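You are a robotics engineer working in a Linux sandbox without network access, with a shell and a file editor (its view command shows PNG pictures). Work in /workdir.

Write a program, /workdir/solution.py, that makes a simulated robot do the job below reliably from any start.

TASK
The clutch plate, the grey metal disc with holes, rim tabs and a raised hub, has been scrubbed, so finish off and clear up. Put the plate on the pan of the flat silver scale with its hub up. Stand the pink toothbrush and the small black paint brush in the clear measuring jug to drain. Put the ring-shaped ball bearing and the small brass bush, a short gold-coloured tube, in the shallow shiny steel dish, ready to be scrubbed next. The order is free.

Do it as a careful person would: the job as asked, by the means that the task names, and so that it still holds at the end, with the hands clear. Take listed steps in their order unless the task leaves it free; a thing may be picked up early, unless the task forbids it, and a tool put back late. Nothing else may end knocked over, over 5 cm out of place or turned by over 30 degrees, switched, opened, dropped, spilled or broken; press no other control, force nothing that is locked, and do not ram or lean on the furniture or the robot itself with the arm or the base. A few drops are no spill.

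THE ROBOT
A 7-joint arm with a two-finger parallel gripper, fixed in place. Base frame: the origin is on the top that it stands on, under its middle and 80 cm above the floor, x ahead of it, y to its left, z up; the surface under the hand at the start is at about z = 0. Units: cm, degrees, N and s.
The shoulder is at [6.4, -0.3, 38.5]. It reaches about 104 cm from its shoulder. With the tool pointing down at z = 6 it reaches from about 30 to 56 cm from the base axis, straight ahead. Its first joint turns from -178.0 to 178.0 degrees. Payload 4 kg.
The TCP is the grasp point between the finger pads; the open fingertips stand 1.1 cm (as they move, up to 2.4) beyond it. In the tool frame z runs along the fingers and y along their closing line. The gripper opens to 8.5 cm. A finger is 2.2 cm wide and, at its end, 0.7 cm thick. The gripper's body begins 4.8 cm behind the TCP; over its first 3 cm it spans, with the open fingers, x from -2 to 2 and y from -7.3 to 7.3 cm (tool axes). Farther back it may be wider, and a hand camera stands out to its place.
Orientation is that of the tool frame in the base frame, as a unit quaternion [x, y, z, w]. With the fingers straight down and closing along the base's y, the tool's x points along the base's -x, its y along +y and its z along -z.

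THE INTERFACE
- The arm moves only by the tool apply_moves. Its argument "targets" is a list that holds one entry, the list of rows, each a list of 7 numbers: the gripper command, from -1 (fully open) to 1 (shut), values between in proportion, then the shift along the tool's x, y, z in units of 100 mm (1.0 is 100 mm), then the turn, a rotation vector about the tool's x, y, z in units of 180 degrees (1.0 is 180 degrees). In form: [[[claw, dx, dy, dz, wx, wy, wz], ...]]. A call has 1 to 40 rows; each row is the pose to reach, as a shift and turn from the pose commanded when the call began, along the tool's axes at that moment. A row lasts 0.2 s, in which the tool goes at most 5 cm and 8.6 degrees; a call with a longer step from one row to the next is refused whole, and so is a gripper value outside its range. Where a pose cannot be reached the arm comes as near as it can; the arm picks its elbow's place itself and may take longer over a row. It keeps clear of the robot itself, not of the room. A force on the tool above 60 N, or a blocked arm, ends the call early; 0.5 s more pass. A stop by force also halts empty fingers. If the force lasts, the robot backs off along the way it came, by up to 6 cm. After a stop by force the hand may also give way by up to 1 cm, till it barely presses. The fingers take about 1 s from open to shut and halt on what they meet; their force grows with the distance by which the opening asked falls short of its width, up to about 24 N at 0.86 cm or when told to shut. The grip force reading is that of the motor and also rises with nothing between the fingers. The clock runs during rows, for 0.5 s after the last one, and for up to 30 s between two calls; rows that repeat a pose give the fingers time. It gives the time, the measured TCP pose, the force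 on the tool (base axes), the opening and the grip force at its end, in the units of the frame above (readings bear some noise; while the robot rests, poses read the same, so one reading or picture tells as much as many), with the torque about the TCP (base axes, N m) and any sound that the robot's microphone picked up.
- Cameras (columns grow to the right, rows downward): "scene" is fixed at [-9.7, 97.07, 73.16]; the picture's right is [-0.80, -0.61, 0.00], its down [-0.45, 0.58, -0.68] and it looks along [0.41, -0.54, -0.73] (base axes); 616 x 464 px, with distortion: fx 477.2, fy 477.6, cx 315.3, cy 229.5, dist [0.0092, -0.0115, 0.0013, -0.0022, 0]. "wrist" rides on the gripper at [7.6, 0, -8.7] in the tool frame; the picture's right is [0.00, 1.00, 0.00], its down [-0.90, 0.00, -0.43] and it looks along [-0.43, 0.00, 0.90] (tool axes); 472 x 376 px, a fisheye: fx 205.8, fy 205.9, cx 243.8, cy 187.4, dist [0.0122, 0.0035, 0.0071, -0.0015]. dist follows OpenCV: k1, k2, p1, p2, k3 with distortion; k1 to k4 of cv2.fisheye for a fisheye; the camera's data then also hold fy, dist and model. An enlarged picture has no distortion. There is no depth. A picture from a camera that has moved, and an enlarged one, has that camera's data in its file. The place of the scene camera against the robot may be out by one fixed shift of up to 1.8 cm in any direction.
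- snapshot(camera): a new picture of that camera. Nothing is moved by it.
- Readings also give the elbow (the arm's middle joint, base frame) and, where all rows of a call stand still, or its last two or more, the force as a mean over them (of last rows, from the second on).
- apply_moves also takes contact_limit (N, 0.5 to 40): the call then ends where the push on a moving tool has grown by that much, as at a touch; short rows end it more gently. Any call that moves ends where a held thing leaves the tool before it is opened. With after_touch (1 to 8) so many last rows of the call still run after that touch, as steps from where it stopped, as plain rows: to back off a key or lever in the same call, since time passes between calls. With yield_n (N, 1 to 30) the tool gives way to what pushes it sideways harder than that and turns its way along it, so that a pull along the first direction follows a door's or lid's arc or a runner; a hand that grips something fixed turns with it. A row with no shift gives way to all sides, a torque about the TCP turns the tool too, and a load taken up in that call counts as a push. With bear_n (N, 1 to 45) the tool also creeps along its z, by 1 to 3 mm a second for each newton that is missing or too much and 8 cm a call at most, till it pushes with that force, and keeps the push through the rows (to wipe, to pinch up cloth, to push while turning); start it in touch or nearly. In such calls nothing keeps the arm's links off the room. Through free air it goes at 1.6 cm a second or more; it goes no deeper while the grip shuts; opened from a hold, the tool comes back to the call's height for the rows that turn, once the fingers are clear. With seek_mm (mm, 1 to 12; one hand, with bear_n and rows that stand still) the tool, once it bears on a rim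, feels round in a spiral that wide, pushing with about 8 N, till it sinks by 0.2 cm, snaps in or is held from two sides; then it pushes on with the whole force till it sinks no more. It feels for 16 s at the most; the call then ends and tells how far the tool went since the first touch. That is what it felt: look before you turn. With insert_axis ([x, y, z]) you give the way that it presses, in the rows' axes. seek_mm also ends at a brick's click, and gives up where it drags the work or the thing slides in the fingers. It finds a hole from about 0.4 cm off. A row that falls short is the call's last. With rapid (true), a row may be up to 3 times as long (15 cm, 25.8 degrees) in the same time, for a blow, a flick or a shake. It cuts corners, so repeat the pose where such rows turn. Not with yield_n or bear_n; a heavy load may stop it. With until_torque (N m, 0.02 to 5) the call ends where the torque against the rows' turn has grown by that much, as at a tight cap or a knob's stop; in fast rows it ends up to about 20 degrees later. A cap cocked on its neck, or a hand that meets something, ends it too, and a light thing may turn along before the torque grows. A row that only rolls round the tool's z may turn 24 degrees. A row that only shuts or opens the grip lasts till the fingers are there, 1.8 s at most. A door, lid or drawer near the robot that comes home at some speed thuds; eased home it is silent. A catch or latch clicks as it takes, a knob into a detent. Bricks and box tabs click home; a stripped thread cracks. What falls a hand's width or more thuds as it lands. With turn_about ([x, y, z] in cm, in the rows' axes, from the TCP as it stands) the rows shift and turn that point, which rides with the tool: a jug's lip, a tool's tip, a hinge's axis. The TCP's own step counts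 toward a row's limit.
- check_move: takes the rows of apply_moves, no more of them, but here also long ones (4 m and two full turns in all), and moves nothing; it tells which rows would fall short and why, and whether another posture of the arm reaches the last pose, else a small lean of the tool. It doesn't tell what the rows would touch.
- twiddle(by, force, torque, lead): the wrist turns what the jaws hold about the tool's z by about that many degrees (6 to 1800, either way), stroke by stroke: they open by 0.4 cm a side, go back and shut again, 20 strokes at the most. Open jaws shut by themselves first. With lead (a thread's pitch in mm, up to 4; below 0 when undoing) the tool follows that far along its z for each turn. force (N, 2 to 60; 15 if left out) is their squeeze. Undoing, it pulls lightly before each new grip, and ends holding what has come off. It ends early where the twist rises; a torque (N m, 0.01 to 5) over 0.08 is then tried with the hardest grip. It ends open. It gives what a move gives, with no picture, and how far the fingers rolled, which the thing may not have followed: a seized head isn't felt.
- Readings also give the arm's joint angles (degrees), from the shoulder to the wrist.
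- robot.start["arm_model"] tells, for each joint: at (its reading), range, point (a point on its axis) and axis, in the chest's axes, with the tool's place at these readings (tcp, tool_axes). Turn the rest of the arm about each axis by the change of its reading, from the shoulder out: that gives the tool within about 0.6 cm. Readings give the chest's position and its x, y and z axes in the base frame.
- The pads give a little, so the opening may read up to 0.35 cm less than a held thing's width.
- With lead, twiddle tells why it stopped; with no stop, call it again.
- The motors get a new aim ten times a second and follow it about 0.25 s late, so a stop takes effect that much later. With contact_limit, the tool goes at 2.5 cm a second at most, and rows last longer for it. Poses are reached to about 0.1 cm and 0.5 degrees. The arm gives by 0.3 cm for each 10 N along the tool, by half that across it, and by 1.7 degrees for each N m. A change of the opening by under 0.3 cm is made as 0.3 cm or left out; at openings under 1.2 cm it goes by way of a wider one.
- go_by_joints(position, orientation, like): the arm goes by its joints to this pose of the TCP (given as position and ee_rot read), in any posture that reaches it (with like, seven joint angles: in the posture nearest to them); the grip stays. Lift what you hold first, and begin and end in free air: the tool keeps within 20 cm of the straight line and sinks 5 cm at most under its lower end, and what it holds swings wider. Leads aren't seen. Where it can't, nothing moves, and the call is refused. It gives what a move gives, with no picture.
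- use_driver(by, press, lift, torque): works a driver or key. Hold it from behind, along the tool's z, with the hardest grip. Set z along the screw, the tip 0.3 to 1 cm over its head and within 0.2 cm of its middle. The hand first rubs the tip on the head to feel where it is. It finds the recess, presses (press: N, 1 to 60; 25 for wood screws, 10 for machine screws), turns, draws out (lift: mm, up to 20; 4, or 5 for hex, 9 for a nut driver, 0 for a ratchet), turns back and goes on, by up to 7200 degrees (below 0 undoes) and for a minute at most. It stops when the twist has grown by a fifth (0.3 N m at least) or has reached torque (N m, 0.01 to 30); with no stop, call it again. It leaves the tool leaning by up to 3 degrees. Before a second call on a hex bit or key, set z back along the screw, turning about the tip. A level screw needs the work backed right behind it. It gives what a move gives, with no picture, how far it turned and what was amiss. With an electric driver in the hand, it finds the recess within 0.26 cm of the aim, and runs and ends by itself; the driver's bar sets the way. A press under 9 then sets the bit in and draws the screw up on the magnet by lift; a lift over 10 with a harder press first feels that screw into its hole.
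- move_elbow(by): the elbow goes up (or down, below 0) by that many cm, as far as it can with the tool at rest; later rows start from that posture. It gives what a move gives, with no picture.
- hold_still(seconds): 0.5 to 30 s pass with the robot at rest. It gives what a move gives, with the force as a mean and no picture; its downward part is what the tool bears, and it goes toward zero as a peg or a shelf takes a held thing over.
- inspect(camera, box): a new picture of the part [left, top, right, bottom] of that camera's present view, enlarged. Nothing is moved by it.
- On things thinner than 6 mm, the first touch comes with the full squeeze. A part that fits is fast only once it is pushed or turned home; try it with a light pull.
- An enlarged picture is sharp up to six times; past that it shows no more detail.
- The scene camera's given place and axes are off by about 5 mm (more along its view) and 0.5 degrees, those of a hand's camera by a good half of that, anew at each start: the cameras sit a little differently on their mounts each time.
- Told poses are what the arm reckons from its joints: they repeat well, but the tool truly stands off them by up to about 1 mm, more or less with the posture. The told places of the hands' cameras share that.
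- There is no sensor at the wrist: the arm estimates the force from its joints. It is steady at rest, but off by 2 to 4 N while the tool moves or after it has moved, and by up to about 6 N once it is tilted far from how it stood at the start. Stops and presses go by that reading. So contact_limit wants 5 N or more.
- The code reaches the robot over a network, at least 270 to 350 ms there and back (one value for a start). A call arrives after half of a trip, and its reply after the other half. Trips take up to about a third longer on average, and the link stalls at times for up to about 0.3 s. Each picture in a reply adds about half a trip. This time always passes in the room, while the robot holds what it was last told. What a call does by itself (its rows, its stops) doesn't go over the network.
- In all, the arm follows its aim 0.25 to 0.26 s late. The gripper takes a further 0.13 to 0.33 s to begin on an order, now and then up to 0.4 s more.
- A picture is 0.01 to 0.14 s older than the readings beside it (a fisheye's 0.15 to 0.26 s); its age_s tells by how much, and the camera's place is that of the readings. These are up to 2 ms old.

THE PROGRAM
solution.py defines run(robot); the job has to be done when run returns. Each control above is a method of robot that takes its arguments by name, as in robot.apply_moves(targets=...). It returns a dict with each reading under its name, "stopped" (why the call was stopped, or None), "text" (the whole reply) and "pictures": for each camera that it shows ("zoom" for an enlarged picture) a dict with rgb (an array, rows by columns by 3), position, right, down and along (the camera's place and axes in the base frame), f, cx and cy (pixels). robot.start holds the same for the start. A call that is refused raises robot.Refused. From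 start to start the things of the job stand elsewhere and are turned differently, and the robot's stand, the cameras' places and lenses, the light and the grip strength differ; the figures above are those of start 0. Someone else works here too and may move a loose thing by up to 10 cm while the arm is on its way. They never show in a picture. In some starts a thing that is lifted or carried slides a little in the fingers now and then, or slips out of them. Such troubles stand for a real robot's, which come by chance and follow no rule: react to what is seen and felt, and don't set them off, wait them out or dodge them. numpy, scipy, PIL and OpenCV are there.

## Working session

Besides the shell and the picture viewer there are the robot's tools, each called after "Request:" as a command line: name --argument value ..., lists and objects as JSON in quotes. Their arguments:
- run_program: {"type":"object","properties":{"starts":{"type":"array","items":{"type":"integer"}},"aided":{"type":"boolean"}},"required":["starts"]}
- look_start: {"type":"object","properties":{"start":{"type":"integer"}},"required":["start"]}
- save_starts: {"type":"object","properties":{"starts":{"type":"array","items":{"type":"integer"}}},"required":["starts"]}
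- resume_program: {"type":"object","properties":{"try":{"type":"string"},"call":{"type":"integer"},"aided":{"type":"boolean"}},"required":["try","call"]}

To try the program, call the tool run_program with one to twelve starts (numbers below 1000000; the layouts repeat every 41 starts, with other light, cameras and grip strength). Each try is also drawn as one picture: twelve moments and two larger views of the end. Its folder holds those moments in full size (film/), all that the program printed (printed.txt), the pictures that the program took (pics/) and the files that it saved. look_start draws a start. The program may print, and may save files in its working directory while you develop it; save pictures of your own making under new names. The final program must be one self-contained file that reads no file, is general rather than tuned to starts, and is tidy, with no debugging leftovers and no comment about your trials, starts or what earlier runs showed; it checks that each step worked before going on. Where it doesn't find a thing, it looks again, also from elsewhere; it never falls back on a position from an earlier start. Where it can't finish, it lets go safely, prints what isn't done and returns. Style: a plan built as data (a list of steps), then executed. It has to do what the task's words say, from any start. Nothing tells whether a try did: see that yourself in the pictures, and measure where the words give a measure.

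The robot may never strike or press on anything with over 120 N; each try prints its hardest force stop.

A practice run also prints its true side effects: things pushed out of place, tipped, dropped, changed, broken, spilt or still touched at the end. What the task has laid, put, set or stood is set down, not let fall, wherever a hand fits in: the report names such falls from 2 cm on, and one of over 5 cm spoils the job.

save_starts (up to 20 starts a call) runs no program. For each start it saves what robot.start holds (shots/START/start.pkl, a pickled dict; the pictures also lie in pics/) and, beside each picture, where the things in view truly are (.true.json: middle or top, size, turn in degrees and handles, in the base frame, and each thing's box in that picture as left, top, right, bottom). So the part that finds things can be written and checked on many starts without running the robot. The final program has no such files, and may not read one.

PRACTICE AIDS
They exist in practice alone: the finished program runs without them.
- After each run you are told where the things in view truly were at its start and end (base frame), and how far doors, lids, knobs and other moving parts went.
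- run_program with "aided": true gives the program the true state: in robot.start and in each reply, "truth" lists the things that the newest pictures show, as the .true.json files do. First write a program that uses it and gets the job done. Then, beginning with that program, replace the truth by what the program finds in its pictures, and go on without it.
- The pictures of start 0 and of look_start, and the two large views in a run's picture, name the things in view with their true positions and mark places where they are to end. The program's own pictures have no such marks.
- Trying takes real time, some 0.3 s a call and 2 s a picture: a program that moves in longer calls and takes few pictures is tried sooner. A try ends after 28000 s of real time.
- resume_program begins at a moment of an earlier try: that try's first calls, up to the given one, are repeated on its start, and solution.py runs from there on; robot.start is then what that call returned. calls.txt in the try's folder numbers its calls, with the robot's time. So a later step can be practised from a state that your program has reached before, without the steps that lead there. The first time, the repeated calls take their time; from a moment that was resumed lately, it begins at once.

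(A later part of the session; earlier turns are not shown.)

```bash
cd /workdir && ls && wc -l src/*.py solution.py && cat build.sh && cat lg.sh
```

```text
__pycache__
btn.py
build.sh
dump.py
e1.py
e2.py
e3.py
e4.py
e5.py
e6.py
e7.py
ev.py
geo.py
j0.py
kk.py
lay.py
lg.sh
m1.py
m2.py
mont.py
moved_test.py
my
pics
plan_test.py
runs
shots
show.py
solution.py
src
src_bak1
src_bak2
start0
sub.py
t1.py
t10.py
t2.py
t3.py
t4.py
t5.py
t6.py
t7.py
t8.py
t9.py
tile.py
vis0.py
    75 src/10_head.py
    77 src/20_shapes.py
    60 src/25_solids.py
   185 src/30_vision.py
    21 src/35_stereo.py
   168 src/40_arm.py
   185 src/50_planner.py
   250 src/60_bench.py
   275 src/70_job.py
    72 src/collect.py
    93 src/dev.py
  1389 solution.py
  2850 total
#!/bin/bash
cd /workdir
cat src/[0-9]*.py > solution.py
[ "$1" = final ] || cat src/dev.py >> solution.py
python3 -m py_compile solution.py && wc -l solution.py
#!/bin/bash
# compact log: lg.sh RUN [pattern]
grep -E "${2:-PRINT|STOP|CHOICE|TRUTH|INHAND|in hand|standing|CHECK|Trace}" /workdir/runs/$1/log.txt | sed -E 's/ cpu *[0-9]+//; s/ j \[[^]]*\]//; s/  +/ /g; s/, /,/g' | cut -c1-${3:-170}
```

```bash
cd /workdir && cat src/10_head.py src/40_arm.py src/60_bench.py
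```

```text
"""Clear up after scrubbing the clutch plate.

The hand camera surveys the bench. Things are found by matching their outlines in enlarged pictures,
and the clutter round them is mapped by stereo. Each step of PLAN is then carried out as: look
closely, choose a grasp and a release that the arm reaches with room to spare, pick, carry, set
down, and look whether the thing is where it belongs.

Units are cm and degrees, in the robot's base frame. The bench top is z = 0.
"""
import contextlib
import functools
import itertools
from collections import Counter, namedtuple

import cv2
import numpy as np
from scipy import ndimage
from scipy.spatial import cKDTree
from scipy.spatial.transform import Rotation

AHEAD, SIDE, UP = np.eye(3)


# ------------------------------------------------------------------------------------- geometry

def heading(yaw):
    """Level unit vector(s) at an angle from the base's x axis."""
    a = np.radians(yaw)
    return np.stack([np.cos(a), np.sin(a), np.zeros_like(a)], -1)


def bearing_of(vector):
    return np.degrees(np.arctan2(vector[..., 1], vector[..., 0]))


def about(axis, angle):
    """Rotation matrix (or one for each angle) about a unit axis."""
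    return Rotation.from_rotvec(np.multiply.outer(angle, axis), degrees=True).as_matrix()


def length(vector):
    return np.linalg.norm(vector, axis=-1)


def grid(*axes):
    """All combinations of the axes' values, one to a row."""
    return np.stack(np.meshgrid(*axes, indexing="ij"), -1).reshape(-1, len(axes)).astype(float)


class Pose(namedtuple("Pose", "at axes")):
    """A rigid frame: its origin, and its axes as the columns of a matrix."""

    def place(self, points):
        return self.at + np.asarray(points) @ self.axes.T

    def then(self, other):
        return Pose(self.place(other.at), self.axes @ other.axes)

    def inverse(self):
        return Pose(-self.axes.T @ self.at, self.axes.T)

    def shifted(self, by):
        return Pose(self.at + by, self.axes)

    def raised(self, by):
        return self.shifted(by * UP)

    @property
    def yaw(self):
        return float(bearing_of(self.axes[:, 0]))


def level(at, yaw=0.0):
    return Pose(np.array(at, float), about(UP, yaw))



# -------------------------------------------------------------------------------------- the arm

SHOULDER = np.array([6.0, 0.0, 38.5])
UPPER_ARM, FOREARM, WRIST_TO_TCP = 42.08, 31.44, 30.95
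NEAREST_WRIST, FARTHEST_WRIST = 27.0, 71.8


class Setback(Exception):
    """A step did not go as planned."""


def pointing(yaw, tilt):
    """Tool axes with the camera's side facing yaw, and the fingers tipped toward it from straight down."""
    return about(UP, yaw) @ about(SIDE, -tilt) @ np.diag([1.0, -1.0, -1.0])


def to_polar(tool):
    """A tool pose as azimuth, radius and height about the shoulder, swing from straight down (2), and spin."""
    out = tool.at - SHOULDER
    axes = about(UP, -bearing_of(out)) @ tool.axes
    swing = np.cross(-UP, axes[:, 2])
    swing *= np.degrees(np.arctan2(length(swing), -axes[2, 2])) / max(length(swing), 1e-9)
    spin = bearing_of(about(swing, -1) @ axes[:, 0])
    return np.array([bearing_of(out), length(out[:2]), tool.at[2], swing[0], swing[1], spin])


def from_polar(azimuth, radius, height, swing_x, swing_y, spin):
    return Pose(SHOULDER * [1, 1, 0] + radius * heading(azimuth) + height * UP,
                about(UP, azimuth) @ about([swing_x, swing_y, 0], 1) @ pointing(spin, 0))


def wrist_from_shoulder(tool):
    return tool.at - WRIST_TO_TCP * tool.axes[:, 2] - SHOULDER


def strain(tool):
    """How awkward a tool pose is for the arm with its elbow up; infinite where it is out of reach."""
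    out = wrist_from_shoulder(tool)
    span = length(out)
    if not NEAREST_WRIST <= span <= FARTHEST_WRIST or length(out[:2]) < 22:
        return np.inf
    slope = np.arcsin(out[2] / span) - np.arccos((FOREARM ** 2 + span ** 2 - UPPER_ARM ** 2) / (2 * FOREARM * span))
    forearm = np.cos(slope) * heading(bearing_of(out)) + np.sin(slope) * UP
    spin = to_polar(tool)[5]
    if forearm @ tool.axes[:, 2] < -0.3 or abs(spin) > 150:
        return np.inf
    return 0.4 * (spin / 90) ** 2 + 0.1 * max(0, span - 69) ** 2 + 0.04 * max(0, 32 - span) ** 2


def within_reach(tool):
    """The pose, moved level toward or away from the shoulder as far as the arm needs."""
    out = wrist_from_shoulder(tool)
    least, most = np.sqrt(np.maximum(np.array([NEAREST_WRIST, FARTHEST_WRIST]) ** 2 - out[2] ** 2, 22 ** 2))
    return tool.shifted((np.clip(length(out[:2]), least, most) - length(out[:2])) * heading(bearing_of(out)))


def line(first, last, stride):
    """Poses along the straight way from one to another, without the first."""
    turn = Rotation.from_matrix(first.axes.T @ last.axes).as_rotvec(degrees=True)
    count = int(max(length(last.at - first.at) / stride, length(turn) / 8)) + 1
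    return [Pose(first.at + (last.at - first.at) * part, first.axes @ about(turn, part))
            for part in np.arange(1, count + 1) / count]


def arc(first, last, bend):
    """Poses along the way round the shoulder from one to another, without the first.

    With a bend of 1 the arm turns first and reaches later; with -1 it is the other way round.
    """
    start, change = to_polar(first), to_polar(last) - to_polar(first)
    way = np.hypot(np.radians(change[0]) * (start[1] + max(change[1], 0)), length(change[1:3]))
    count = int(max(way / 3.4, (abs(change[0] + change[5]) + length(change[3:5])) / 7) * (1 + abs(bend) / 2)) + 1
    parts = np.arange(1, count)[:, None] / count
    parts = parts + bend * parts * (1 - parts) * [1, -1, 0, -1, -1, 0]
    return [within_reach(from_polar(*start + change * part)) for part in parts] + [last]


class Arm:
    """The robot's arm, gripper and hand camera."""

    def __init__(self, robot):
        self.robot = robot
        self.read(robot.start)
        self.claw = -1.0
        self.lens = robot.start["pictures"]["wrist"]
        self.mount = self.tool.inverse().then(camera_of(self.lens))

    def read(self, reply):
        self.tool = Pose(np.array(reply["position"], float), Rotation.from_quat(reply["ee_rot"]).as_matrix())
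        self.gap = reply["finger_gap"]
        return reply.get("stopped")

    def rows(self, poses):
        rows, last = [], np.zeros(3)
        for pose in poses:
            step = self.tool.inverse().then(pose)
            turn = Rotation.from_matrix(step.axes).as_rotvec() / np.pi
            last = min(turn, turn - 2 * turn / max(length(turn), 1e-9), key=lambda same: length(same - last) + (length(same) > 1.99))
            rows.append([self.claw, *(step.at / 10).tolist(), *last.tolist()])
        return [rows]

    def reaches(self, poses):
        sample = poses[::-1][::len(poses) // 40 + 1][::-1]
        return "every row is in reach" in self.robot.check_move(targets=self.rows(sample))["text"]

    def follow(self, poses, stride=4.0, **options):
        """Go through the poses. Returns why the arm stopped early, or None."""
        steps = [step for a, b in zip([self.tool, *poses], poses) for step in line(a, b, stride)]
        for part in np.array_split(np.arange(len(steps)), len(steps) // 22 + 1):
            leg = line(self.tool, steps[part[0]], 4.5) + [steps[i] for i in part[1:]]
            stopped = self.read(self.robot.apply_moves(targets=self.rows(leg + leg[-1:] * 2), **options))
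            if stopped:
                return stopped
        return None

    def go(self, poses, stride=4.0):
        stopped = self.follow(poses, stride)
        if stopped or length(self.tool.at - poses[-1].at) > 1:
            raise Setback(f"the arm stopped short ({stopped})")

    def lower(self, pose):
        """Go down to a pose, gently at last, and stop at a touch. Returns how far above the pose it ended."""
        back = self.tool.at - pose.at
        stopped = self.follow([pose.shifted(2 * back / back[2])], 0.5, contact_limit=10) if back[2] > 3 else None
        if not stopped:
            self.follow([pose], 0.25, contact_limit=7)
        return self.tool.at[2] - pose.at[2]

    def square_up(self):
        """Rise well above the bench, and go by the joints into the plain posture: elbow up, wrist unwound."""
        self.follow([within_reach(self.tool.raised(max(0, 46 - self.tool.at[2])))])
        azimuth = float(np.clip(to_polar(self.tool)[0], -45, 45))
        pose = from_polar(azimuth, 42, 46, 0, 0, 0)
        with contextlib.suppress(self.robot.Refused):
            self.read(self.robot.go_by_joints(position=pose.at.tolist(), like=[azimuth, 14, 0, 80, 0, 86, 0],
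                                              orientation=Rotation.from_matrix(pose.axes).as_quat().tolist()))

    def settle(self):
        self.read(self.robot.hold_still(seconds=1))

    def set_gap(self, gap):
        self.claw = float(np.clip(1 - 2 * gap / FULL_GAP, -1, 1))
        self.read(self.robot.apply_moves(targets=[[[self.claw, 0, 0, 0, 0, 0, 0]] * 4]))

    def under_camera(self, azimuth, radius, height, tilt):
        """The tool pose that puts the camera at a place about the shoulder."""
        axes = pointing(azimuth, tilt)
        return within_reach(Pose(SHOULDER * [1, 1, 0] + radius * heading(azimuth) + height * UP - axes @ self.mount.at, axes))

    def box_round(self, points):
        """The part of the hand camera's fisheye picture in which points lie."""
        x, y, z = self.tool.then(self.mount).inverse().place(points).T
        angle = np.minimum(np.arctan2(np.hypot(x, y), z), 1.3)
        radius = angle * np.polyval([*self.lens["dist"][::-1], 1], angle ** 2) / np.maximum(np.hypot(x, y), 1e-9)
        spots = np.column_stack([x, y]) * radius[:, None] * self.lens["f"] + [self.lens["cx"], self.lens["cy"]]
        return np.clip([spots.min(0), spots.max(0)], 10, np.array(self.lens["rgb"].shape[1::-1]) - 10).ravel()

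    def pictures(self, box, tile):
        """Enlarged pictures that cover a box of the hand camera's view, each at most tile pixels of it wide."""
        low, size = np.array(box[:2]), np.subtract(box[2:], box[:2])
        if size.min() < 20:
            return []
        counts = np.ceil(size / tile)
        corners = low + grid(range(int(counts[0])), range(int(counts[1]))) * size / counts
        boxes = np.hstack([corners - 5, corners + size / counts + 5]).astype(int).tolist()
        return [self.robot.inspect(camera="wrist", box=box)["pictures"]["zoom"] for box in boxes]


# ------------------------------------------------------------------------------------ the bench

def forms_of(name):
    return FORMS.get(name, (name,))


def is_sure(match, factor=1.0):
    return match is not None and match.score >= factor * LOOKS[match.form].sure


def best_of(matches):
    return max(filter(None, matches), key=lambda match: match.score, default=None)


def change(before, after):
    """How far a thing has moved between two matches; eight degrees count as a centimetre."""
    if before.form != after.form:
        return np.inf
    period = LOOKS[after.form].symmetry
    turned = (after.pose.yaw - before.pose.yaw + period / 2) % period - period / 2 if period else 0
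    return length(after.pose.at - before.pose.at) + abs(turned) / 8


def places_to_try(matches):
    """The places of the matches that lie apart from those before them, and within the arm's range."""
    places = []
    for at in (match.pose.at for match in matches):
        if 14 < length((at - SHOULDER)[:2]) < 98 and all(length(at - other) > 6 for other in places):
            places.append(at)
    return places


def height_map(clouds):
    """Centimetre cells (x, y, height) of all that stands well above the bench."""
    heights = np.zeros((300, 300), int)
    for cloud in clouds:
        cells, votes = np.unique(np.round(cloud).astype(int), axis=0, return_counts=True)
        cells = cells[(votes >= 8) & (np.abs(cells) < 150).all(1)]
        np.maximum.at(heights, (cells[:, 0] + 150, cells[:, 1] + 150), cells[:, 2])
    return heights


def columns(heights, explained):
    """Points that fill the height map's larger patches, leaving out the cells near explained points."""
    standing = heights > 2
    known = np.zeros_like(standing)
    known[tuple(np.round(explained[:, :2]).astype(int).T + 150)] = True
    standing &= ~ndimage.binary_dilation(ndimage.binary_fill_holes(known), iterations=2)
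    patches, _ = ndimage.label(standing, np.ones((3, 3)))
    standing &= (np.bincount(patches.ravel()) >= 12)[patches]
    tops = np.column_stack([np.argwhere(standing) - 150, heights[standing]])
    points = np.vstack([tops - depth * UP for depth in np.arange(0, 28, 1.5)])
    return points[points[:, 2] > 0]


SURVEY_SHIFTS = (0, 4, -4)
UNMOVED = 0.7
Held = namedtuple("Held", "name grasp")


class Bench:
    """What is known of the bench, and the looks and moves by which the arm learns it."""

    def __init__(self, robot):
        self.arm = Arm(robot)
        scene = camera_of(robot.start["pictures"]["scene"])
        aim = scene.at - scene.axes[:, 2] * scene.at[2] / scene.axes[2, 2]
        self.middle = float(np.clip(bearing_of(aim - SHOULDER), -72, 46))
        self.things = {}
        self.clutter = np.zeros((0, 3))
        self.held = None
        self.surveys = Counter()

    def room(self, without=None, floor=0.0):
        parts = [match.pose.place(solid(match.form)) for name, match in self.things.items() if name != without]
        return Room(np.vstack([STAND, self.clutter, *parts]), floor)

    def load(self):
        """The convex parts of the held thing, in the tool frame."""
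        if not self.held:
            return []
        return [self.held.grasp.in_hand.inverse().place(part) for part in SOLIDS[self.things[self.held.name].form]]

    def route(self, tool, onward=()):
        """A free way to a pose that the arm can follow, and go on from; or None.

        A held brush is given room to pivot between the pads.
        """
        sways = (0, 7, -7, 14, -14) if self.held and self.held.name in BRUSHES else (0,)
        points = np.vstack([hand(self.arm.gap)] + [part @ about(SIDE, sway) for part in self.load() for sway in sways])
        room = self.room(self.held.name if self.held else None)
        ways = itertools.islice(routes(self.arm.tool, tool, points, room, bool(self.held)), 5)
        return next((way for way in ways if self.arm.reaches(way + list(onward))), None)

    def views(self, box, tile, ignored=()):
        """Views of a box of the hand camera's picture, with the hand, its load and the ignored things blanked out."""
        blockers = [self.arm.tool.place(part) for part in gripper(self.arm.gap) + self.load()]
        blockers += [match.pose.place(part) for name, match in self.things.items() if name in ignored for part in SOLIDS[match.form]]
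        return [View(picture, blockers) for picture in self.arm.pictures(box, tile)]

    def views_of(self, name, at, margin):
        """Views of a thing near a place, from where the hand is."""
        points = solid(name)
        reach = length(points[:, :2]).max() + margin
        return self.views(self.arm.box_round(at * [1, 1, 0] + cone(reach, 0, reach - margin / 2, points[:, 2].max(), 3)), 190)

    def floor_at(self, at, name):
        """The height of what a thing would lie on at a place."""
        local = {other: match.pose.inverse().place(at) for other, match in self.things.items() if other != name}
        if "scale" in local and np.all(np.abs(local["scale"][:2]) < [11, 8.5]):
            return PAN[2]
        return DISH_FLOOR if "dish" in local and length(local["dish"][:2]) < 6.5 else 0.0

    def best_match(self, views, name, at, radius, **options):
        floor = self.floor_at(at, name) if name in HOLDS else 0.0
        best = best_of(match for form in forms_of(name) for match in search(views, form, at, radius, floor, **options))
        if best and name in HOLDS and radius > 1 and self.floor_at(best.pose.at, name) != floor:
            return self.best_match(views, name, best.pose.at, 1, **options)
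        return best

    def glance(self, name):
        """Look from where the hand is for a thing in or near its place, and measure that anew.

        The hand may hide much of it, so a weaker match will do if it shows the thing unmoved.
        """
        known = self.things[name]
        match = self.best_match(self.views_of(name, known.pose.at, 3), name, known.pose.at, 1.5, count=2,
                                yaws=(known.pose.yaw - 8, known.pose.yaw + 8))
        if not is_sure(match, 1.2):
            match = best_of([match, self.best_match(self.views_of(name, known.pose.at, 12), name, known.pose.at, 12)])
        if match and name not in HOLDS and length(match.pose.at - known.pose.at) < UNMOVED:
            match = match._replace(pose=Pose(match.pose.at, known.pose.axes))
        seen = is_sure(match) or (is_sure(match, 0.7) and change(known, match) < UNMOVED)
        if seen:
            self.things[name] = match
        return seen

    def go_to_see(self, name, at, aside=0.0, beyond=0.0):
        """Bring the camera over a place, or beside it, so that neither the hand nor its load hides it.

        Returns whether there was a way.
        """
        out = at - SHOULDER
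        height = 46 if name == "jug" else 40
        radius = np.clip(length(out[:2]) + (-6 if self.held else 3) + beyond, 36, 76)
        tilt = max(-beyond / 2, (2 if self.held else 14) + np.degrees(np.arctan2(length(out[:2]) - radius, height)))
        way = self.route(self.arm.under_camera(bearing_of(out) + np.degrees(aside / radius), radius, height, tilt))
        if way:
            self.arm.go(way)
        return bool(way)

    def look_closely(self, name, at, aside=0.0):
        if not self.go_to_see(name, at, aside):
            return False
        match = self.best_match(self.views_of(name, at, 12), name, at, 12)
        if is_sure(match):
            self.things[name] = match
        return is_sure(match)

    def locate(self, name):
        """Find a thing anew: where it was, from two sides, and else by a survey."""
        if name in self.things and any(self.look_closely(name, self.things[name].pose.at, aside) for aside in (0, -9)):
            return
        if name not in self.survey([name]):
            raise Setback(f"the {name} was not found")

    def sweep(self, azimuths, radius, height, tilt, box):
        """Views from a row of camera places round the shoulder, beginning at the nearer end."""
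        azimuths = sorted(azimuths, reverse=bool(to_polar(self.arm.tool)[0] > np.mean(azimuths)))
        row = []
        for azimuth in azimuths:
            way = self.route(self.arm.under_camera(azimuth, radius, height, tilt))
            if way and not self.arm.follow(way):
                row.append(self.views(box, 120))
        return row

    def survey(self, names):
        """Look over the whole bench, map its clutter, and return those of the named things that were found.

        Each survey for a thing is made from other places, as long as there are any left.
        """
        count = min(self.surveys[name] for name in names)
        if count >= len(SURVEY_SHIFTS):
            return []
        self.surveys.update(names)
        if not self.held:
            self.arm.square_up()
        middle = self.middle + SURVEY_SHIFTS[count]
        rows = [self.sweep(middle + 13 * np.arange(-3, 4), 52, 56, 13, [129, 25, 359, 245]),
                self.sweep(middle + 20 * np.arange(-2, 3), 36, 50, 0, [129, 90, 359, 205])]
        heights = height_map([stereo(first, second) for row in rows for first, second in zip(row, row[1:])])
        views = [view for row in rows for place in row for view in place]
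        if not views:
            raise Setback("there is no way to look over the bench")
        centre = SHOULDER + 55 * heading(middle)
        found = []
        for name in names:
            matches = [match for form in forms_of(name) for match in search(views, form, centre, 64, step=0.3, count=6)]
            matches.sort(key=lambda match: -match.score)
            if matches and matches[0].score > max(0.6, 1.4 * max([match.score for match in matches[1:]], default=0)):
                self.things[name] = matches[0]
                found.append(name)
            elif any(self.look_closely(name, at) for at in places_to_try(matches)[:6]):
                found.append(name)
        self.clutter = columns(heights, np.vstack([STAND] + [match.pose.place(solid(match.form)) for match in self.things.values()]))
        return found

    def standing_match(self, views, name):
        """The best fit of a brush that stands on the jug's floor and leans on its rim."""
        jug, foot_x = self.things["jug"].pose, solid(name)[:, 0].min()

        def poses_of(rows):
            foot = jug.at + np.column_stack([rows[:, :2], np.full(len(rows), JUG_FLOOR)])
            along = jug.at + rows[:, 3:4] * heading(rows[:, 2]) + JUG_RIM * UP - foot
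            along /= length(along)[:, None]
            across = np.cross(UP, along)
            across /= np.maximum(length(across), 1e-6)[:, None]
            axes = np.stack([along, across, np.cross(along, across)], -1) @ about(AHEAD, rows[:, 4])
            return foot - foot_x * along - BRUSH_MIDDLE * axes[:, :, 2], axes

        probes = LOOKS[name].probes
        rows = grid(np.arange(-4.2, 4.3, 0.7), np.arange(-4.2, 4.3, 0.7), range(0, 360, 4), [5.2], [0])
        rows = rows[length(rows[:, :2]) < 4.5]
        rough = score(views, probes[::2] * np.r_[np.ones(6), 2, 2, 2], *poses_of(rows))
        fits = [refine(views, probes, poses_of, row, [0.3, 0.3, 2, 0.3, 20]) for row in rows[np.argsort(-rough)[:8]]]
        value, best = max(fits, key=lambda fit: fit[0])
        origins, axes = poses_of(best[None])
        return Match(name, Pose(origins[0], axes[0]), value)

    def measure_held_brush(self):
        """See how the held brush sits in the fingers: it may have slid along or pivoted between the pads."""
        name, grasp = self.held
        expected = self.arm.tool.then(grasp.in_hand.inverse())
        box = self.arm.box_round(expected.place(block(-12, 7, -3.5, 3.5, -3, 3, 3)))
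        blockers = [self.arm.tool.place(part) for part in gripper(self.arm.gap)]
        views = [View(picture, blockers, expected) for picture in self.arm.pictures(box, 190)]
        pivot = np.array(HOLDS[name][0].point, float)

        def poses_of(rows):
            axes = about(SIDE, rows[:, 3]) @ about(UP, rows[:, 4])
            return pivot + rows[:, :3] - axes @ pivot, axes

        rows = grid(np.arange(-2, 2.1, 0.25), np.arange(-0.45, 0.5, 0.15), [0], np.arange(-30, 31, 1.5), [-1.5, 0, 1.5])
        origins, axes = poses_of(rows)
        scores = score(views, LOOKS[name].probes, origins, axes) - np.abs(rows) @ [0.07, 0.05, 0, 0.005, 0.01]
        best = scores.argmax()
        if scores[best] >= 0.8 * LOOKS[name].sure:
            self.held = Held(name, grasp._replace(in_hand=Pose(origins[best], axes[best]).inverse().then(grasp.in_hand)))
```

```bash
cd /workdir && cat src/70_job.py src/dev.py
```

```text
# -------------------------------------------------------------------------------------- the job

def lies_on_the_pan(bench, step):
    scale = bench.things[step.target].pose
    match = bench.best_match(bench.views_of(step.target, scale.at, 2), step.thing, scale.place(PAN), 2)
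    return match if is_sure(match) and length(match.pose.at - scale.place(PAN)) < 1.8 else None


def lies_in_the_dish(bench, step):
    dish = bench.things[step.target].pose
    match = bench.best_match(bench.views_of(step.target, dish.at, 2), step.thing, dish.at, 6)
    if not is_sure(match):
        return None
    return match if length(match.pose.place(solid(match.form))[:, :2] - dish.at[:2]).max() < 7.0 else None


def stands_in_the_jug(bench, step):
    jug = bench.things[step.target].pose
    views = []
    for places in ([(-16, 0), (16, 0)], [(0, 20)]):
        for aside, beyond in places:
            if bench.go_to_see(step.target, jug.at, aside, beyond):
                views += bench.views(bench.arm.box_round(jug.place(cone(6, 0, 9, 20, 3))), 190, {"toothbrush"} - {step.thing})
        match = bench.standing_match(views, step.thing) if views else None
        if is_sure(match, 0.85):
            return match
    return None


# goals: the poses that the thing may be set down in; check: its match, if it is seen to be where it belongs.
Step = namedtuple("Step", "thing target goals check words")
PLAN = [
    Step("bush", "dish", at_the_side_of, lies_in_the_dish, "put the brass bush in the steel dish"),
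    Step("bearing", "dish", amid, lies_in_the_dish, "put the ball bearing in the steel dish"),
    Step("plate", "scale", on_the_pan, lies_on_the_pan, "put the clutch plate on the scale's pan, hub up"),
    Step("paint brush", "jug", leaning_in, stands_in_the_jug, "stand the paint brush in the jug"),
    Step("toothbrush", "jug", leaning_in, stands_in_the_jug, "stand the toothbrush in the jug"),
]
TRIES = 7
CRAMPED = 3.0
EMPTY_GAP = 0.5
STEADY = 1.3


class Job:
    """Carries out steps on the bench."""

    def __init__(self, robot):
        self.bench = Bench(robot)
        self.arm = self.bench.arm
        self.things = self.bench.things
        self.known_places = []
        self.blocked = []
        self.mishaps = (Setback, robot.Refused)

    def take_stock(self):
        found = self.bench.survey(list(dict.fromkeys(name for step in PLAN for name in (step.target, step.thing))))
        self.known_places = [self.things[name].pose.at * [1, 1, 0] for name in found if name in HOLDS]

    def spare_goals(self, form):
        """Poses on the bare bench: where the things to be cleared up lay, and between those places."""
        return handy_on_the_bench([(a + b) / 2 for a, b in itertools.combinations_with_replacement(self.known_places, 2)], form)

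    def distrust(self, pose, angle):
        """A cost for being at a pose, or turned from it by less than an angle, at which something went wrong before."""
        return 3 * sum(length(pose.at - other.at) < 1.2 and Rotation.from_matrix(pose.axes.T @ other.axes).magnitude()
                       <= np.radians(angle) for other in self.blocked)

    def sift(self, name, goals):
        """The free ones of a thing's goals, and the room there: what it is set down on is no obstacle."""
        form = self.things[name].form
        room = self.bench.room(name, goals[0].pose.place(solid(form))[:, 2].min() if goals else 0.0)
        goals = [goal._replace(cost=goal.cost + self.distrust(goal.pose, 180)) for goal in goals]
        return free_goals(form, goals, room), room

    def grasps_for(self, name, holds, goals):
        """The three best grasps by which a thing can be set down at one of the goals."""
        match = self.things[name]
        goals, room = self.sift(name, goals)
        options = [grasp._replace(cost=grasp.cost + self.distrust(match.pose.then(grasp.at_pick), 12))
                   for grasp in grasps(match, holds, self.bench.room(name, match.pose.at[2]))[:10]]
        costs = [grasp.cost + release(grasp, goals, room, match.pose.then(grasp.at_pick))[0] for grasp in options]
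        return [options[i] for i in np.argsort(costs)[:3] if costs[i] < np.inf]

    def choices(self, step):
        """Grasps from the best on, each with whether it finishes the step or only moves the thing to a handier place."""
        form = self.things[step.thing].form
        direct = self.grasps_for(step.thing, HOLDS[form], step.goals(self.things[step.target].pose, form))
        yield from ((grasp, True) for grasp in direct if grasp.cost < CRAMPED)
        bar = min((grasp.cost - 1 for grasp in direct), default=np.inf)
        spare = self.grasps_for(step.thing, HOLDS[form] + SPARE_HOLDS.get(form, []), self.spare_goals(form))
        yield from ((grasp, False) for grasp in spare if grasp.cost < bar and form in BRUSHES)
        yield from ((grasp, True) for grasp in direct if grasp.cost >= CRAMPED)
        yield from ((grasp, False) for grasp in spare)

    def is_steady(self, name, hidden):
        """Look whether a thing is still where it was. Unless it is known to be hidden, find it anew if it isn't seen."""
        before = self.things[name]
        if self.bench.glance(name) or hidden:
            return change(before, self.things[name]) < STEADY
        self.bench.locate(name)
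        return False

    def close_in(self, name, plan, aim):
        """Bring the hand to just above its work at a thing, which may be moved meanwhile. Returns what aim() does.

        plan() gives a way to a place for looking and a choice; aim(choice, planned match) makes the last free move.
        """
        hidden = False
        for _ in range(5):
            planned = self.things[name]
            way, choice = plan()
            self.arm.go(way)
            if self.is_steady(name, hidden):
                aimed = aim(choice, planned)
                if self.is_steady(name, hidden):
                    return aimed
            hidden = change(planned, self.things[name]) < STEADY
        raise Setback(f"the {name} does not stay in place")

    def pick(self, step):
        """Take the thing up. Returns whether the grasp serves to finish the step."""
        def plan():
            for grasp, final in self.choices(step):
                tool = self.things[step.thing].pose.then(grasp.at_pick)
                way = self.bench.route(backed_off(tool, LOOKING_HEIGHT), [tool])
                if way:
                    return way, (grasp, final)
            raise Setback(f"there is no way to grasp the {step.thing}")

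        def aim(choice, planned):
            pose = self.things[step.thing].pose
            tool = (pose if LOOKS[planned.form].symmetry == 360 else Pose(pose.at, planned.pose.axes)).then(choice[0].at_pick)
            self.arm.set_gap(choice[0].opening)
            self.arm.go([backed_off(tool, LIFT)])
            return tool, *choice

        tool, grasp, final = self.close_in(step.thing, plan, aim)
        if self.arm.lower(tool) > (1.2 if step.thing == "plate" else 0.5):
            self.blocked.append(tool)
            self.arm.follow([backed_off(tool, LIFT)])
            raise Setback(f"the fingers met something above the {step.thing}")
        self.arm.set_gap(0)
        if not max(EMPTY_GAP, grasp.width - 0.9) < self.arm.gap < grasp.width + 0.6:
            self.blocked.append(tool)
            self.arm.set_gap(grasp.opening)
            self.arm.follow([backed_off(tool, LIFT)])
            raise Setback(f"the fingers missed the {step.thing}")
        self.bench.held = Held(step.thing, grasp)
        self.arm.go([backed_off(tool, LIFT)], 1.5)
        if final and step.thing in BRUSHES:
            self.bench.measure_held_brush()
        return final

    def set_down(self, goals_of, target=None):
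        """Carry the held thing to the best of goals_of(its form), lower it, let go and lift the hand clear."""
        name = self.bench.held.name
        form = self.things[name].form

        def plan():
            goals, room = self.sift(name, goals_of(form))
            grasp = self.bench.held.grasp
            for _ in range(6):
                _, goal = release(grasp, goals, room, self.arm.tool)
                if not goal:
                    break
                tool = goal.pose.then(grasp.in_hand)
                way = self.bench.route(tool.raised(goal.approach), [tool])
                if way:
                    return way, goal
                goals = [other for other in goals if not np.allclose(other.pose.axes, goal.pose.axes)]
            raise Setback(f"there is no way to set the {name} down")

        def aim(goal, planned):
            if target == "jug":
                self.bench.measure_held_brush()
            pose = goal.pose.shifted(self.things[target].pose.at - planned.pose.at)
            self.arm.go([pose.then(self.bench.held.grasp.in_hand).raised(goal.approach)])
            return goal._replace(pose=pose)

        if target:
            goal = self.close_in(target, plan, aim)
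        else:
            way, goal = plan()
            self.arm.go(way)
        if self.arm.gap < EMPTY_GAP:
            raise Setback(f"the {name} slipped out of the fingers")
        if self.arm.lower(goal.pose.then(self.bench.held.grasp.in_hand).raised(-0.1)) > 1.5:
            self.blocked.append(goal.pose)
            raise Setback(f"the {name} met something on the way down")
        self.things[name] = self.things[name]._replace(pose=goal.pose)
        self.let_go(self.arm.tool.at[2] + 8)

    def let_go(self, height):
        """Open the fingers a little, lift the hand to a height, and open them wide."""
        self.arm.set_gap(self.arm.gap + OPENING_TO_LEAVE)
        self.bench.held = None
        self.arm.go([within_reach(self.arm.tool.raised(max(0, height - self.arm.tool.at[2])))], 2.0)
        self.arm.set_gap(FULL_GAP)

    def recover(self):
        """After a setback: set down what is still held, or note where it fell, and lift the hand clear."""
        self.arm.settle()
        held = self.bench.held
        if held and self.arm.gap >= EMPTY_GAP:
            self.arm.go([within_reach(self.arm.tool.raised(2))])
            self.set_down(self.spare_goals)
            return
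        if held:
            lost = self.arm.tool.then(held.grasp.in_hand.inverse())
            self.things[held.name] = self.things[held.name]._replace(pose=level(lost.at * [1, 1, 0], lost.yaw))
        self.let_go(13)

    def is_done(self, step):
        """Look whether the step's thing is where it belongs, if it may be."""
        places = [self.things[name].pose.at[:2] for name in (step.thing, step.target) if name in self.things]
        if len(places) == 2 and length(places[0] - places[1]) > 14:
            return False
        self.bench.locate(step.target)
        match = step.check(self.bench, step)
        if match:
            self.things[step.thing] = match
        return match is not None

    def seek(self, step):
        """Find the step's thing anew. Returns whether it turns out to be where it belongs."""
        if self.is_done(step):
            return True
        self.bench.locate(step.thing)
        return self.is_done(step)

    def carry_out(self, step, look_first):
        """Work at a step until it is seen to be done or the tries are used up. Returns which."""
        set_back = False
        for tries_left in range(TRIES, -1, -1):
            try:
                if set_back:
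                    self.recover()
                set_back = False
                if not self.known_places:
                    self.take_stock()
                if (look_first or not {step.thing, step.target} <= set(self.things)) and self.seek(step):
                    return True
                if not tries_left:
                    break
                look_first = self.pick(step)
                if look_first:
                    self.set_down(lambda form: step.goals(self.things[step.target].pose, form), step.target)
                else:
                    self.set_down(self.spare_goals)
            except self.mishaps as setback:
                print(f"Setback: {setback}.")
                set_back = look_first = True
        self.let_go_safely()
        return False

    def let_go_safely(self):
        try:
            self.recover()
        except self.mishaps:
            if self.bench.held:
                self.arm.lower(self.arm.tool.raised(-self.arm.tool.at[2]))
                self.arm.set_gap(self.arm.gap + OPENING_TO_LEAVE)
                self.bench.held = None
            self.arm.follow([within_reach(self.arm.tool.raised(10))])


def run(robot):
    job = Job(robot)
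    for last_look in (False, True):
        done = [job.carry_out(step, last_look) for step in PLAN]
    for step, is_done in zip(PLAN, done):
        print(("Done: " if is_done else "NOT DONE: ") + step.words)


# ---- development wrapper (not part of the final program)
import pickle, time, traceback, functools
_T0 = time.time()
_log = open('log.txt', 'w')
_S = dict(truth={}, clock=0, pics=[], n=0, tag='', calls=0)
_TN = {'plate':'clutch plate','scale':'parts scale pan','dish':'bolt dish','jug':'measuring jug','bearing':'ball bearing','bush':'brass bush','lying bush':'brass bush','toothbrush':'toothbrush','paint brush':'oil brush'}
def L(*a):
    print(f"[{_S['calls']:3d} {_S['clock']:5.0f}s cpu{time.process_time():4.0f}]", *a, file=_log, flush=True)
def _r(x, n=1): return np.round(np.asarray(x, float), n).tolist()
def _true(n):
    t = _S['truth'].get(_TN[n])
    if not t: return None
    p = np.array(t.get('centre', t.get('top')), float); y = t['yaw']
    if n == 'jug': p = p - 1.5 * heading(y)
    if n == 'scale': y += 90; p = p - 1.8 * heading(y)
    if n == 'paint brush': y += 180
    return p, y, t.get('tilt')
def _m(m):
    if m is None: return 'None'
    s = f"{m.form} {m.score:.2f} at {_r(m.pose.at)} yaw {m.pose.yaw:.0f}"
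    if abs(m.pose.axes[2, 0]) > .1: s += f" lean {np.degrees(np.arccos(m.pose.axes[2,0])):.0f}"
    t = _true(m.form)
    if t: s += f" | err {_r((m.pose.at - t[0])[:2], 2)} yaw {(m.pose.yaw - t[1] + 180) % 360 - 180:.0f} z {t[0][2]} tilt {t[2]}"
    return s
class _Spy:
    def __init__(s, robot):
        s.r = robot; s.start = robot.start; s.Refused = robot.Refused; s.note(robot.start)
    def note(s, r):
        for t in r.get('truth') or []:
            o = _S['truth'].get(t['name'])
            held = _S.get('bench') and _S['bench'].held
            if held and _TN[held.name] == t['name']:
                if 'position' in r:
                    tool = Pose(np.array(r['position']), Rotation.from_quat(r['ee_rot']).as_matrix())
                    want = tool.then(held.grasp.in_hand.inverse()); pts = solid(held.name)
                    off = want.inverse().place(t['centre']) - [0, 0, pts[:, 2].max() / 2]
                    el = np.degrees(np.arcsin(abs(want.axes[2, 0]))) if 'brush' in held.name else np.degrees(np.arccos(min(1, want.axes[2, 2])))
                    _S['inhand'] = f"INHAND {_r(off, 2)} tilt {t['tilt']}/{el:.0f}"
            elif o and 'centre' in t and length(np.subtract(o['centre'], t['centre'])) > .5 and t['name'] in _TN.values():
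                L('   TRUTH moved', t['name'], o['centre'], '->', t['centre'], 'yaw', o['yaw'], t['yaw'], 'tilt', t['tilt'])
            _S['truth'][t['name']] = t
        _S['clock'] = r.get('clock', _S['clock'])
    def __getattr__(s, k):
        def f(**kw):
            if _S['calls'] > 800 or time.time() - _T0 > 2700: raise SystemError('development guard: too long')
            r = getattr(s.r, k)(**kw); s.note(r); _S['calls'] += 1
            if k == 'apply_moves':
                L(f"  move {len(kw['targets'][0])}{'cl' if 'contact_limit' in kw else ''} {_r(r['position'])} gap {r['finger_gap']} {r['gripper_force']:.0f}N Fz {r['force'][2]} j {[round(j) for j in r['joint angles']]}".replace(', ', ','), _S.pop('inhand', ''), *(['STOP', r['stopped'][:60]] if r['stopped'] else []), *[l for l in r['text'].split('\n') if 'sound' in l.lower() or 'heard' in l.lower()])
            if k == 'check_move' and 'every row is in reach' not in r['text']: L('  CHECK', r['text'][:260].replace('\n', ' '))
            if k == 'inspect': _S['pics'].append(dict(r['pictures']['zoom']))
            return r
        return f
def _wrap(cls, name, show):
    f = getattr(cls, name)
    def g(self, *a, **k):
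        n0 = len(_S['pics'])
        r = f(self, *a, **k); show(self, r, a, k, n0); return r
    setattr(cls, name, g)
def _keep(b, what, name, pics, extra=None):
    _S['n'] += 1
    d = dict(what=what, name=name, pics=pics, tool=tuple(b.arm.tool), gap=b.arm.gap, load=b.load(), truth=dict(_S['truth']), things={k: (m.form, tuple(m.pose), m.score) for k, m in b.things.items()}, extra=extra)
    pickle.dump(d, open(f"k{_S['n']:03d}_{what}_{name.replace(' ', '')}.pkl", 'wb'))
    return _S['n']
def _views(b, r, a, k, n0): _S['prev2'] = _S.get('prev', []); _S['prev'] = _S.get('last', []); _S['last'] = _S['pics'][n0:]; _S['pics'] = []
_wrap(Bench, 'views', _views)
_wrap(Bench, 'best_match', lambda b, r, a, k, n0: L('match', _keep(b, 'near' if 'yaws' in k else 'look', a[1], _S['last'], (a[2], a[3])), 'r', a[3], _m(r)))
_wrap(Bench, 'standing_match', lambda b, r, a, k, n0: L('standing', _keep(b, 'stand', a[1], _S.get('prev2', [])[:len(a[0]) - 2] + _S['prev'] + _S['last']), _m(r)))
_mh = Bench.measure_held_brush
def _mh2(b):
    n0 = len(_S['pics']); old = b.held.grasp.in_hand; _mh(b); d = old.then(b.held.grasp.in_hand.inverse())
    L('in hand', _keep(b, 'held', b.held.name, _S['pics'][n0:], tuple(old)), 'UNSEEN' if old is b.held.grasp.in_hand else (_r(d.at, 2), _r(Rotation.from_matrix(d.axes).as_rotvec(degrees=True))))
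Bench.measure_held_brush = _mh2
def _surveyed(b, r, a, k, n0):
    L('survey', a, 'clutter', len(b.clutter)); np.save('clutter.npy', b.clutter.astype(np.float16))
    for m in b.things.values(): L('   ', _m(m))
_wrap(Bench, 'survey', _surveyed)
_wrap(Bench, 'route', lambda b, r, a, k, n0: L('route to', _r(to_polar(a[0]), 0), r and (len(r), 'top', round(max(p.at[2] for p in r)))))
_choices = Job.choices
def _ch(self, step):
    for g, final in _choices(self, step):
        L('CHOICE', step.thing, 'final' if final else 'STAGING', f'cost {g.cost:.2f} tilt {np.degrees(np.arcsin(g.in_hand.axes[2,0])):.0f} at', _r(g.at_pick.at), 'width', g.width); yield g, final
Job.choices = _ch
_wrap(Bench, '__init__', lambda b, r, a, k, n0: _S.update(bench=b))
_print = print
def print(*a, **k):
    if 'file' not in k: L('PRINT', *a)
    _print(*a, **k)
_run = run
def run(robot):
    try: _run(_Spy(robot))
    except Exception: L(traceback.format_exc()); raise
```

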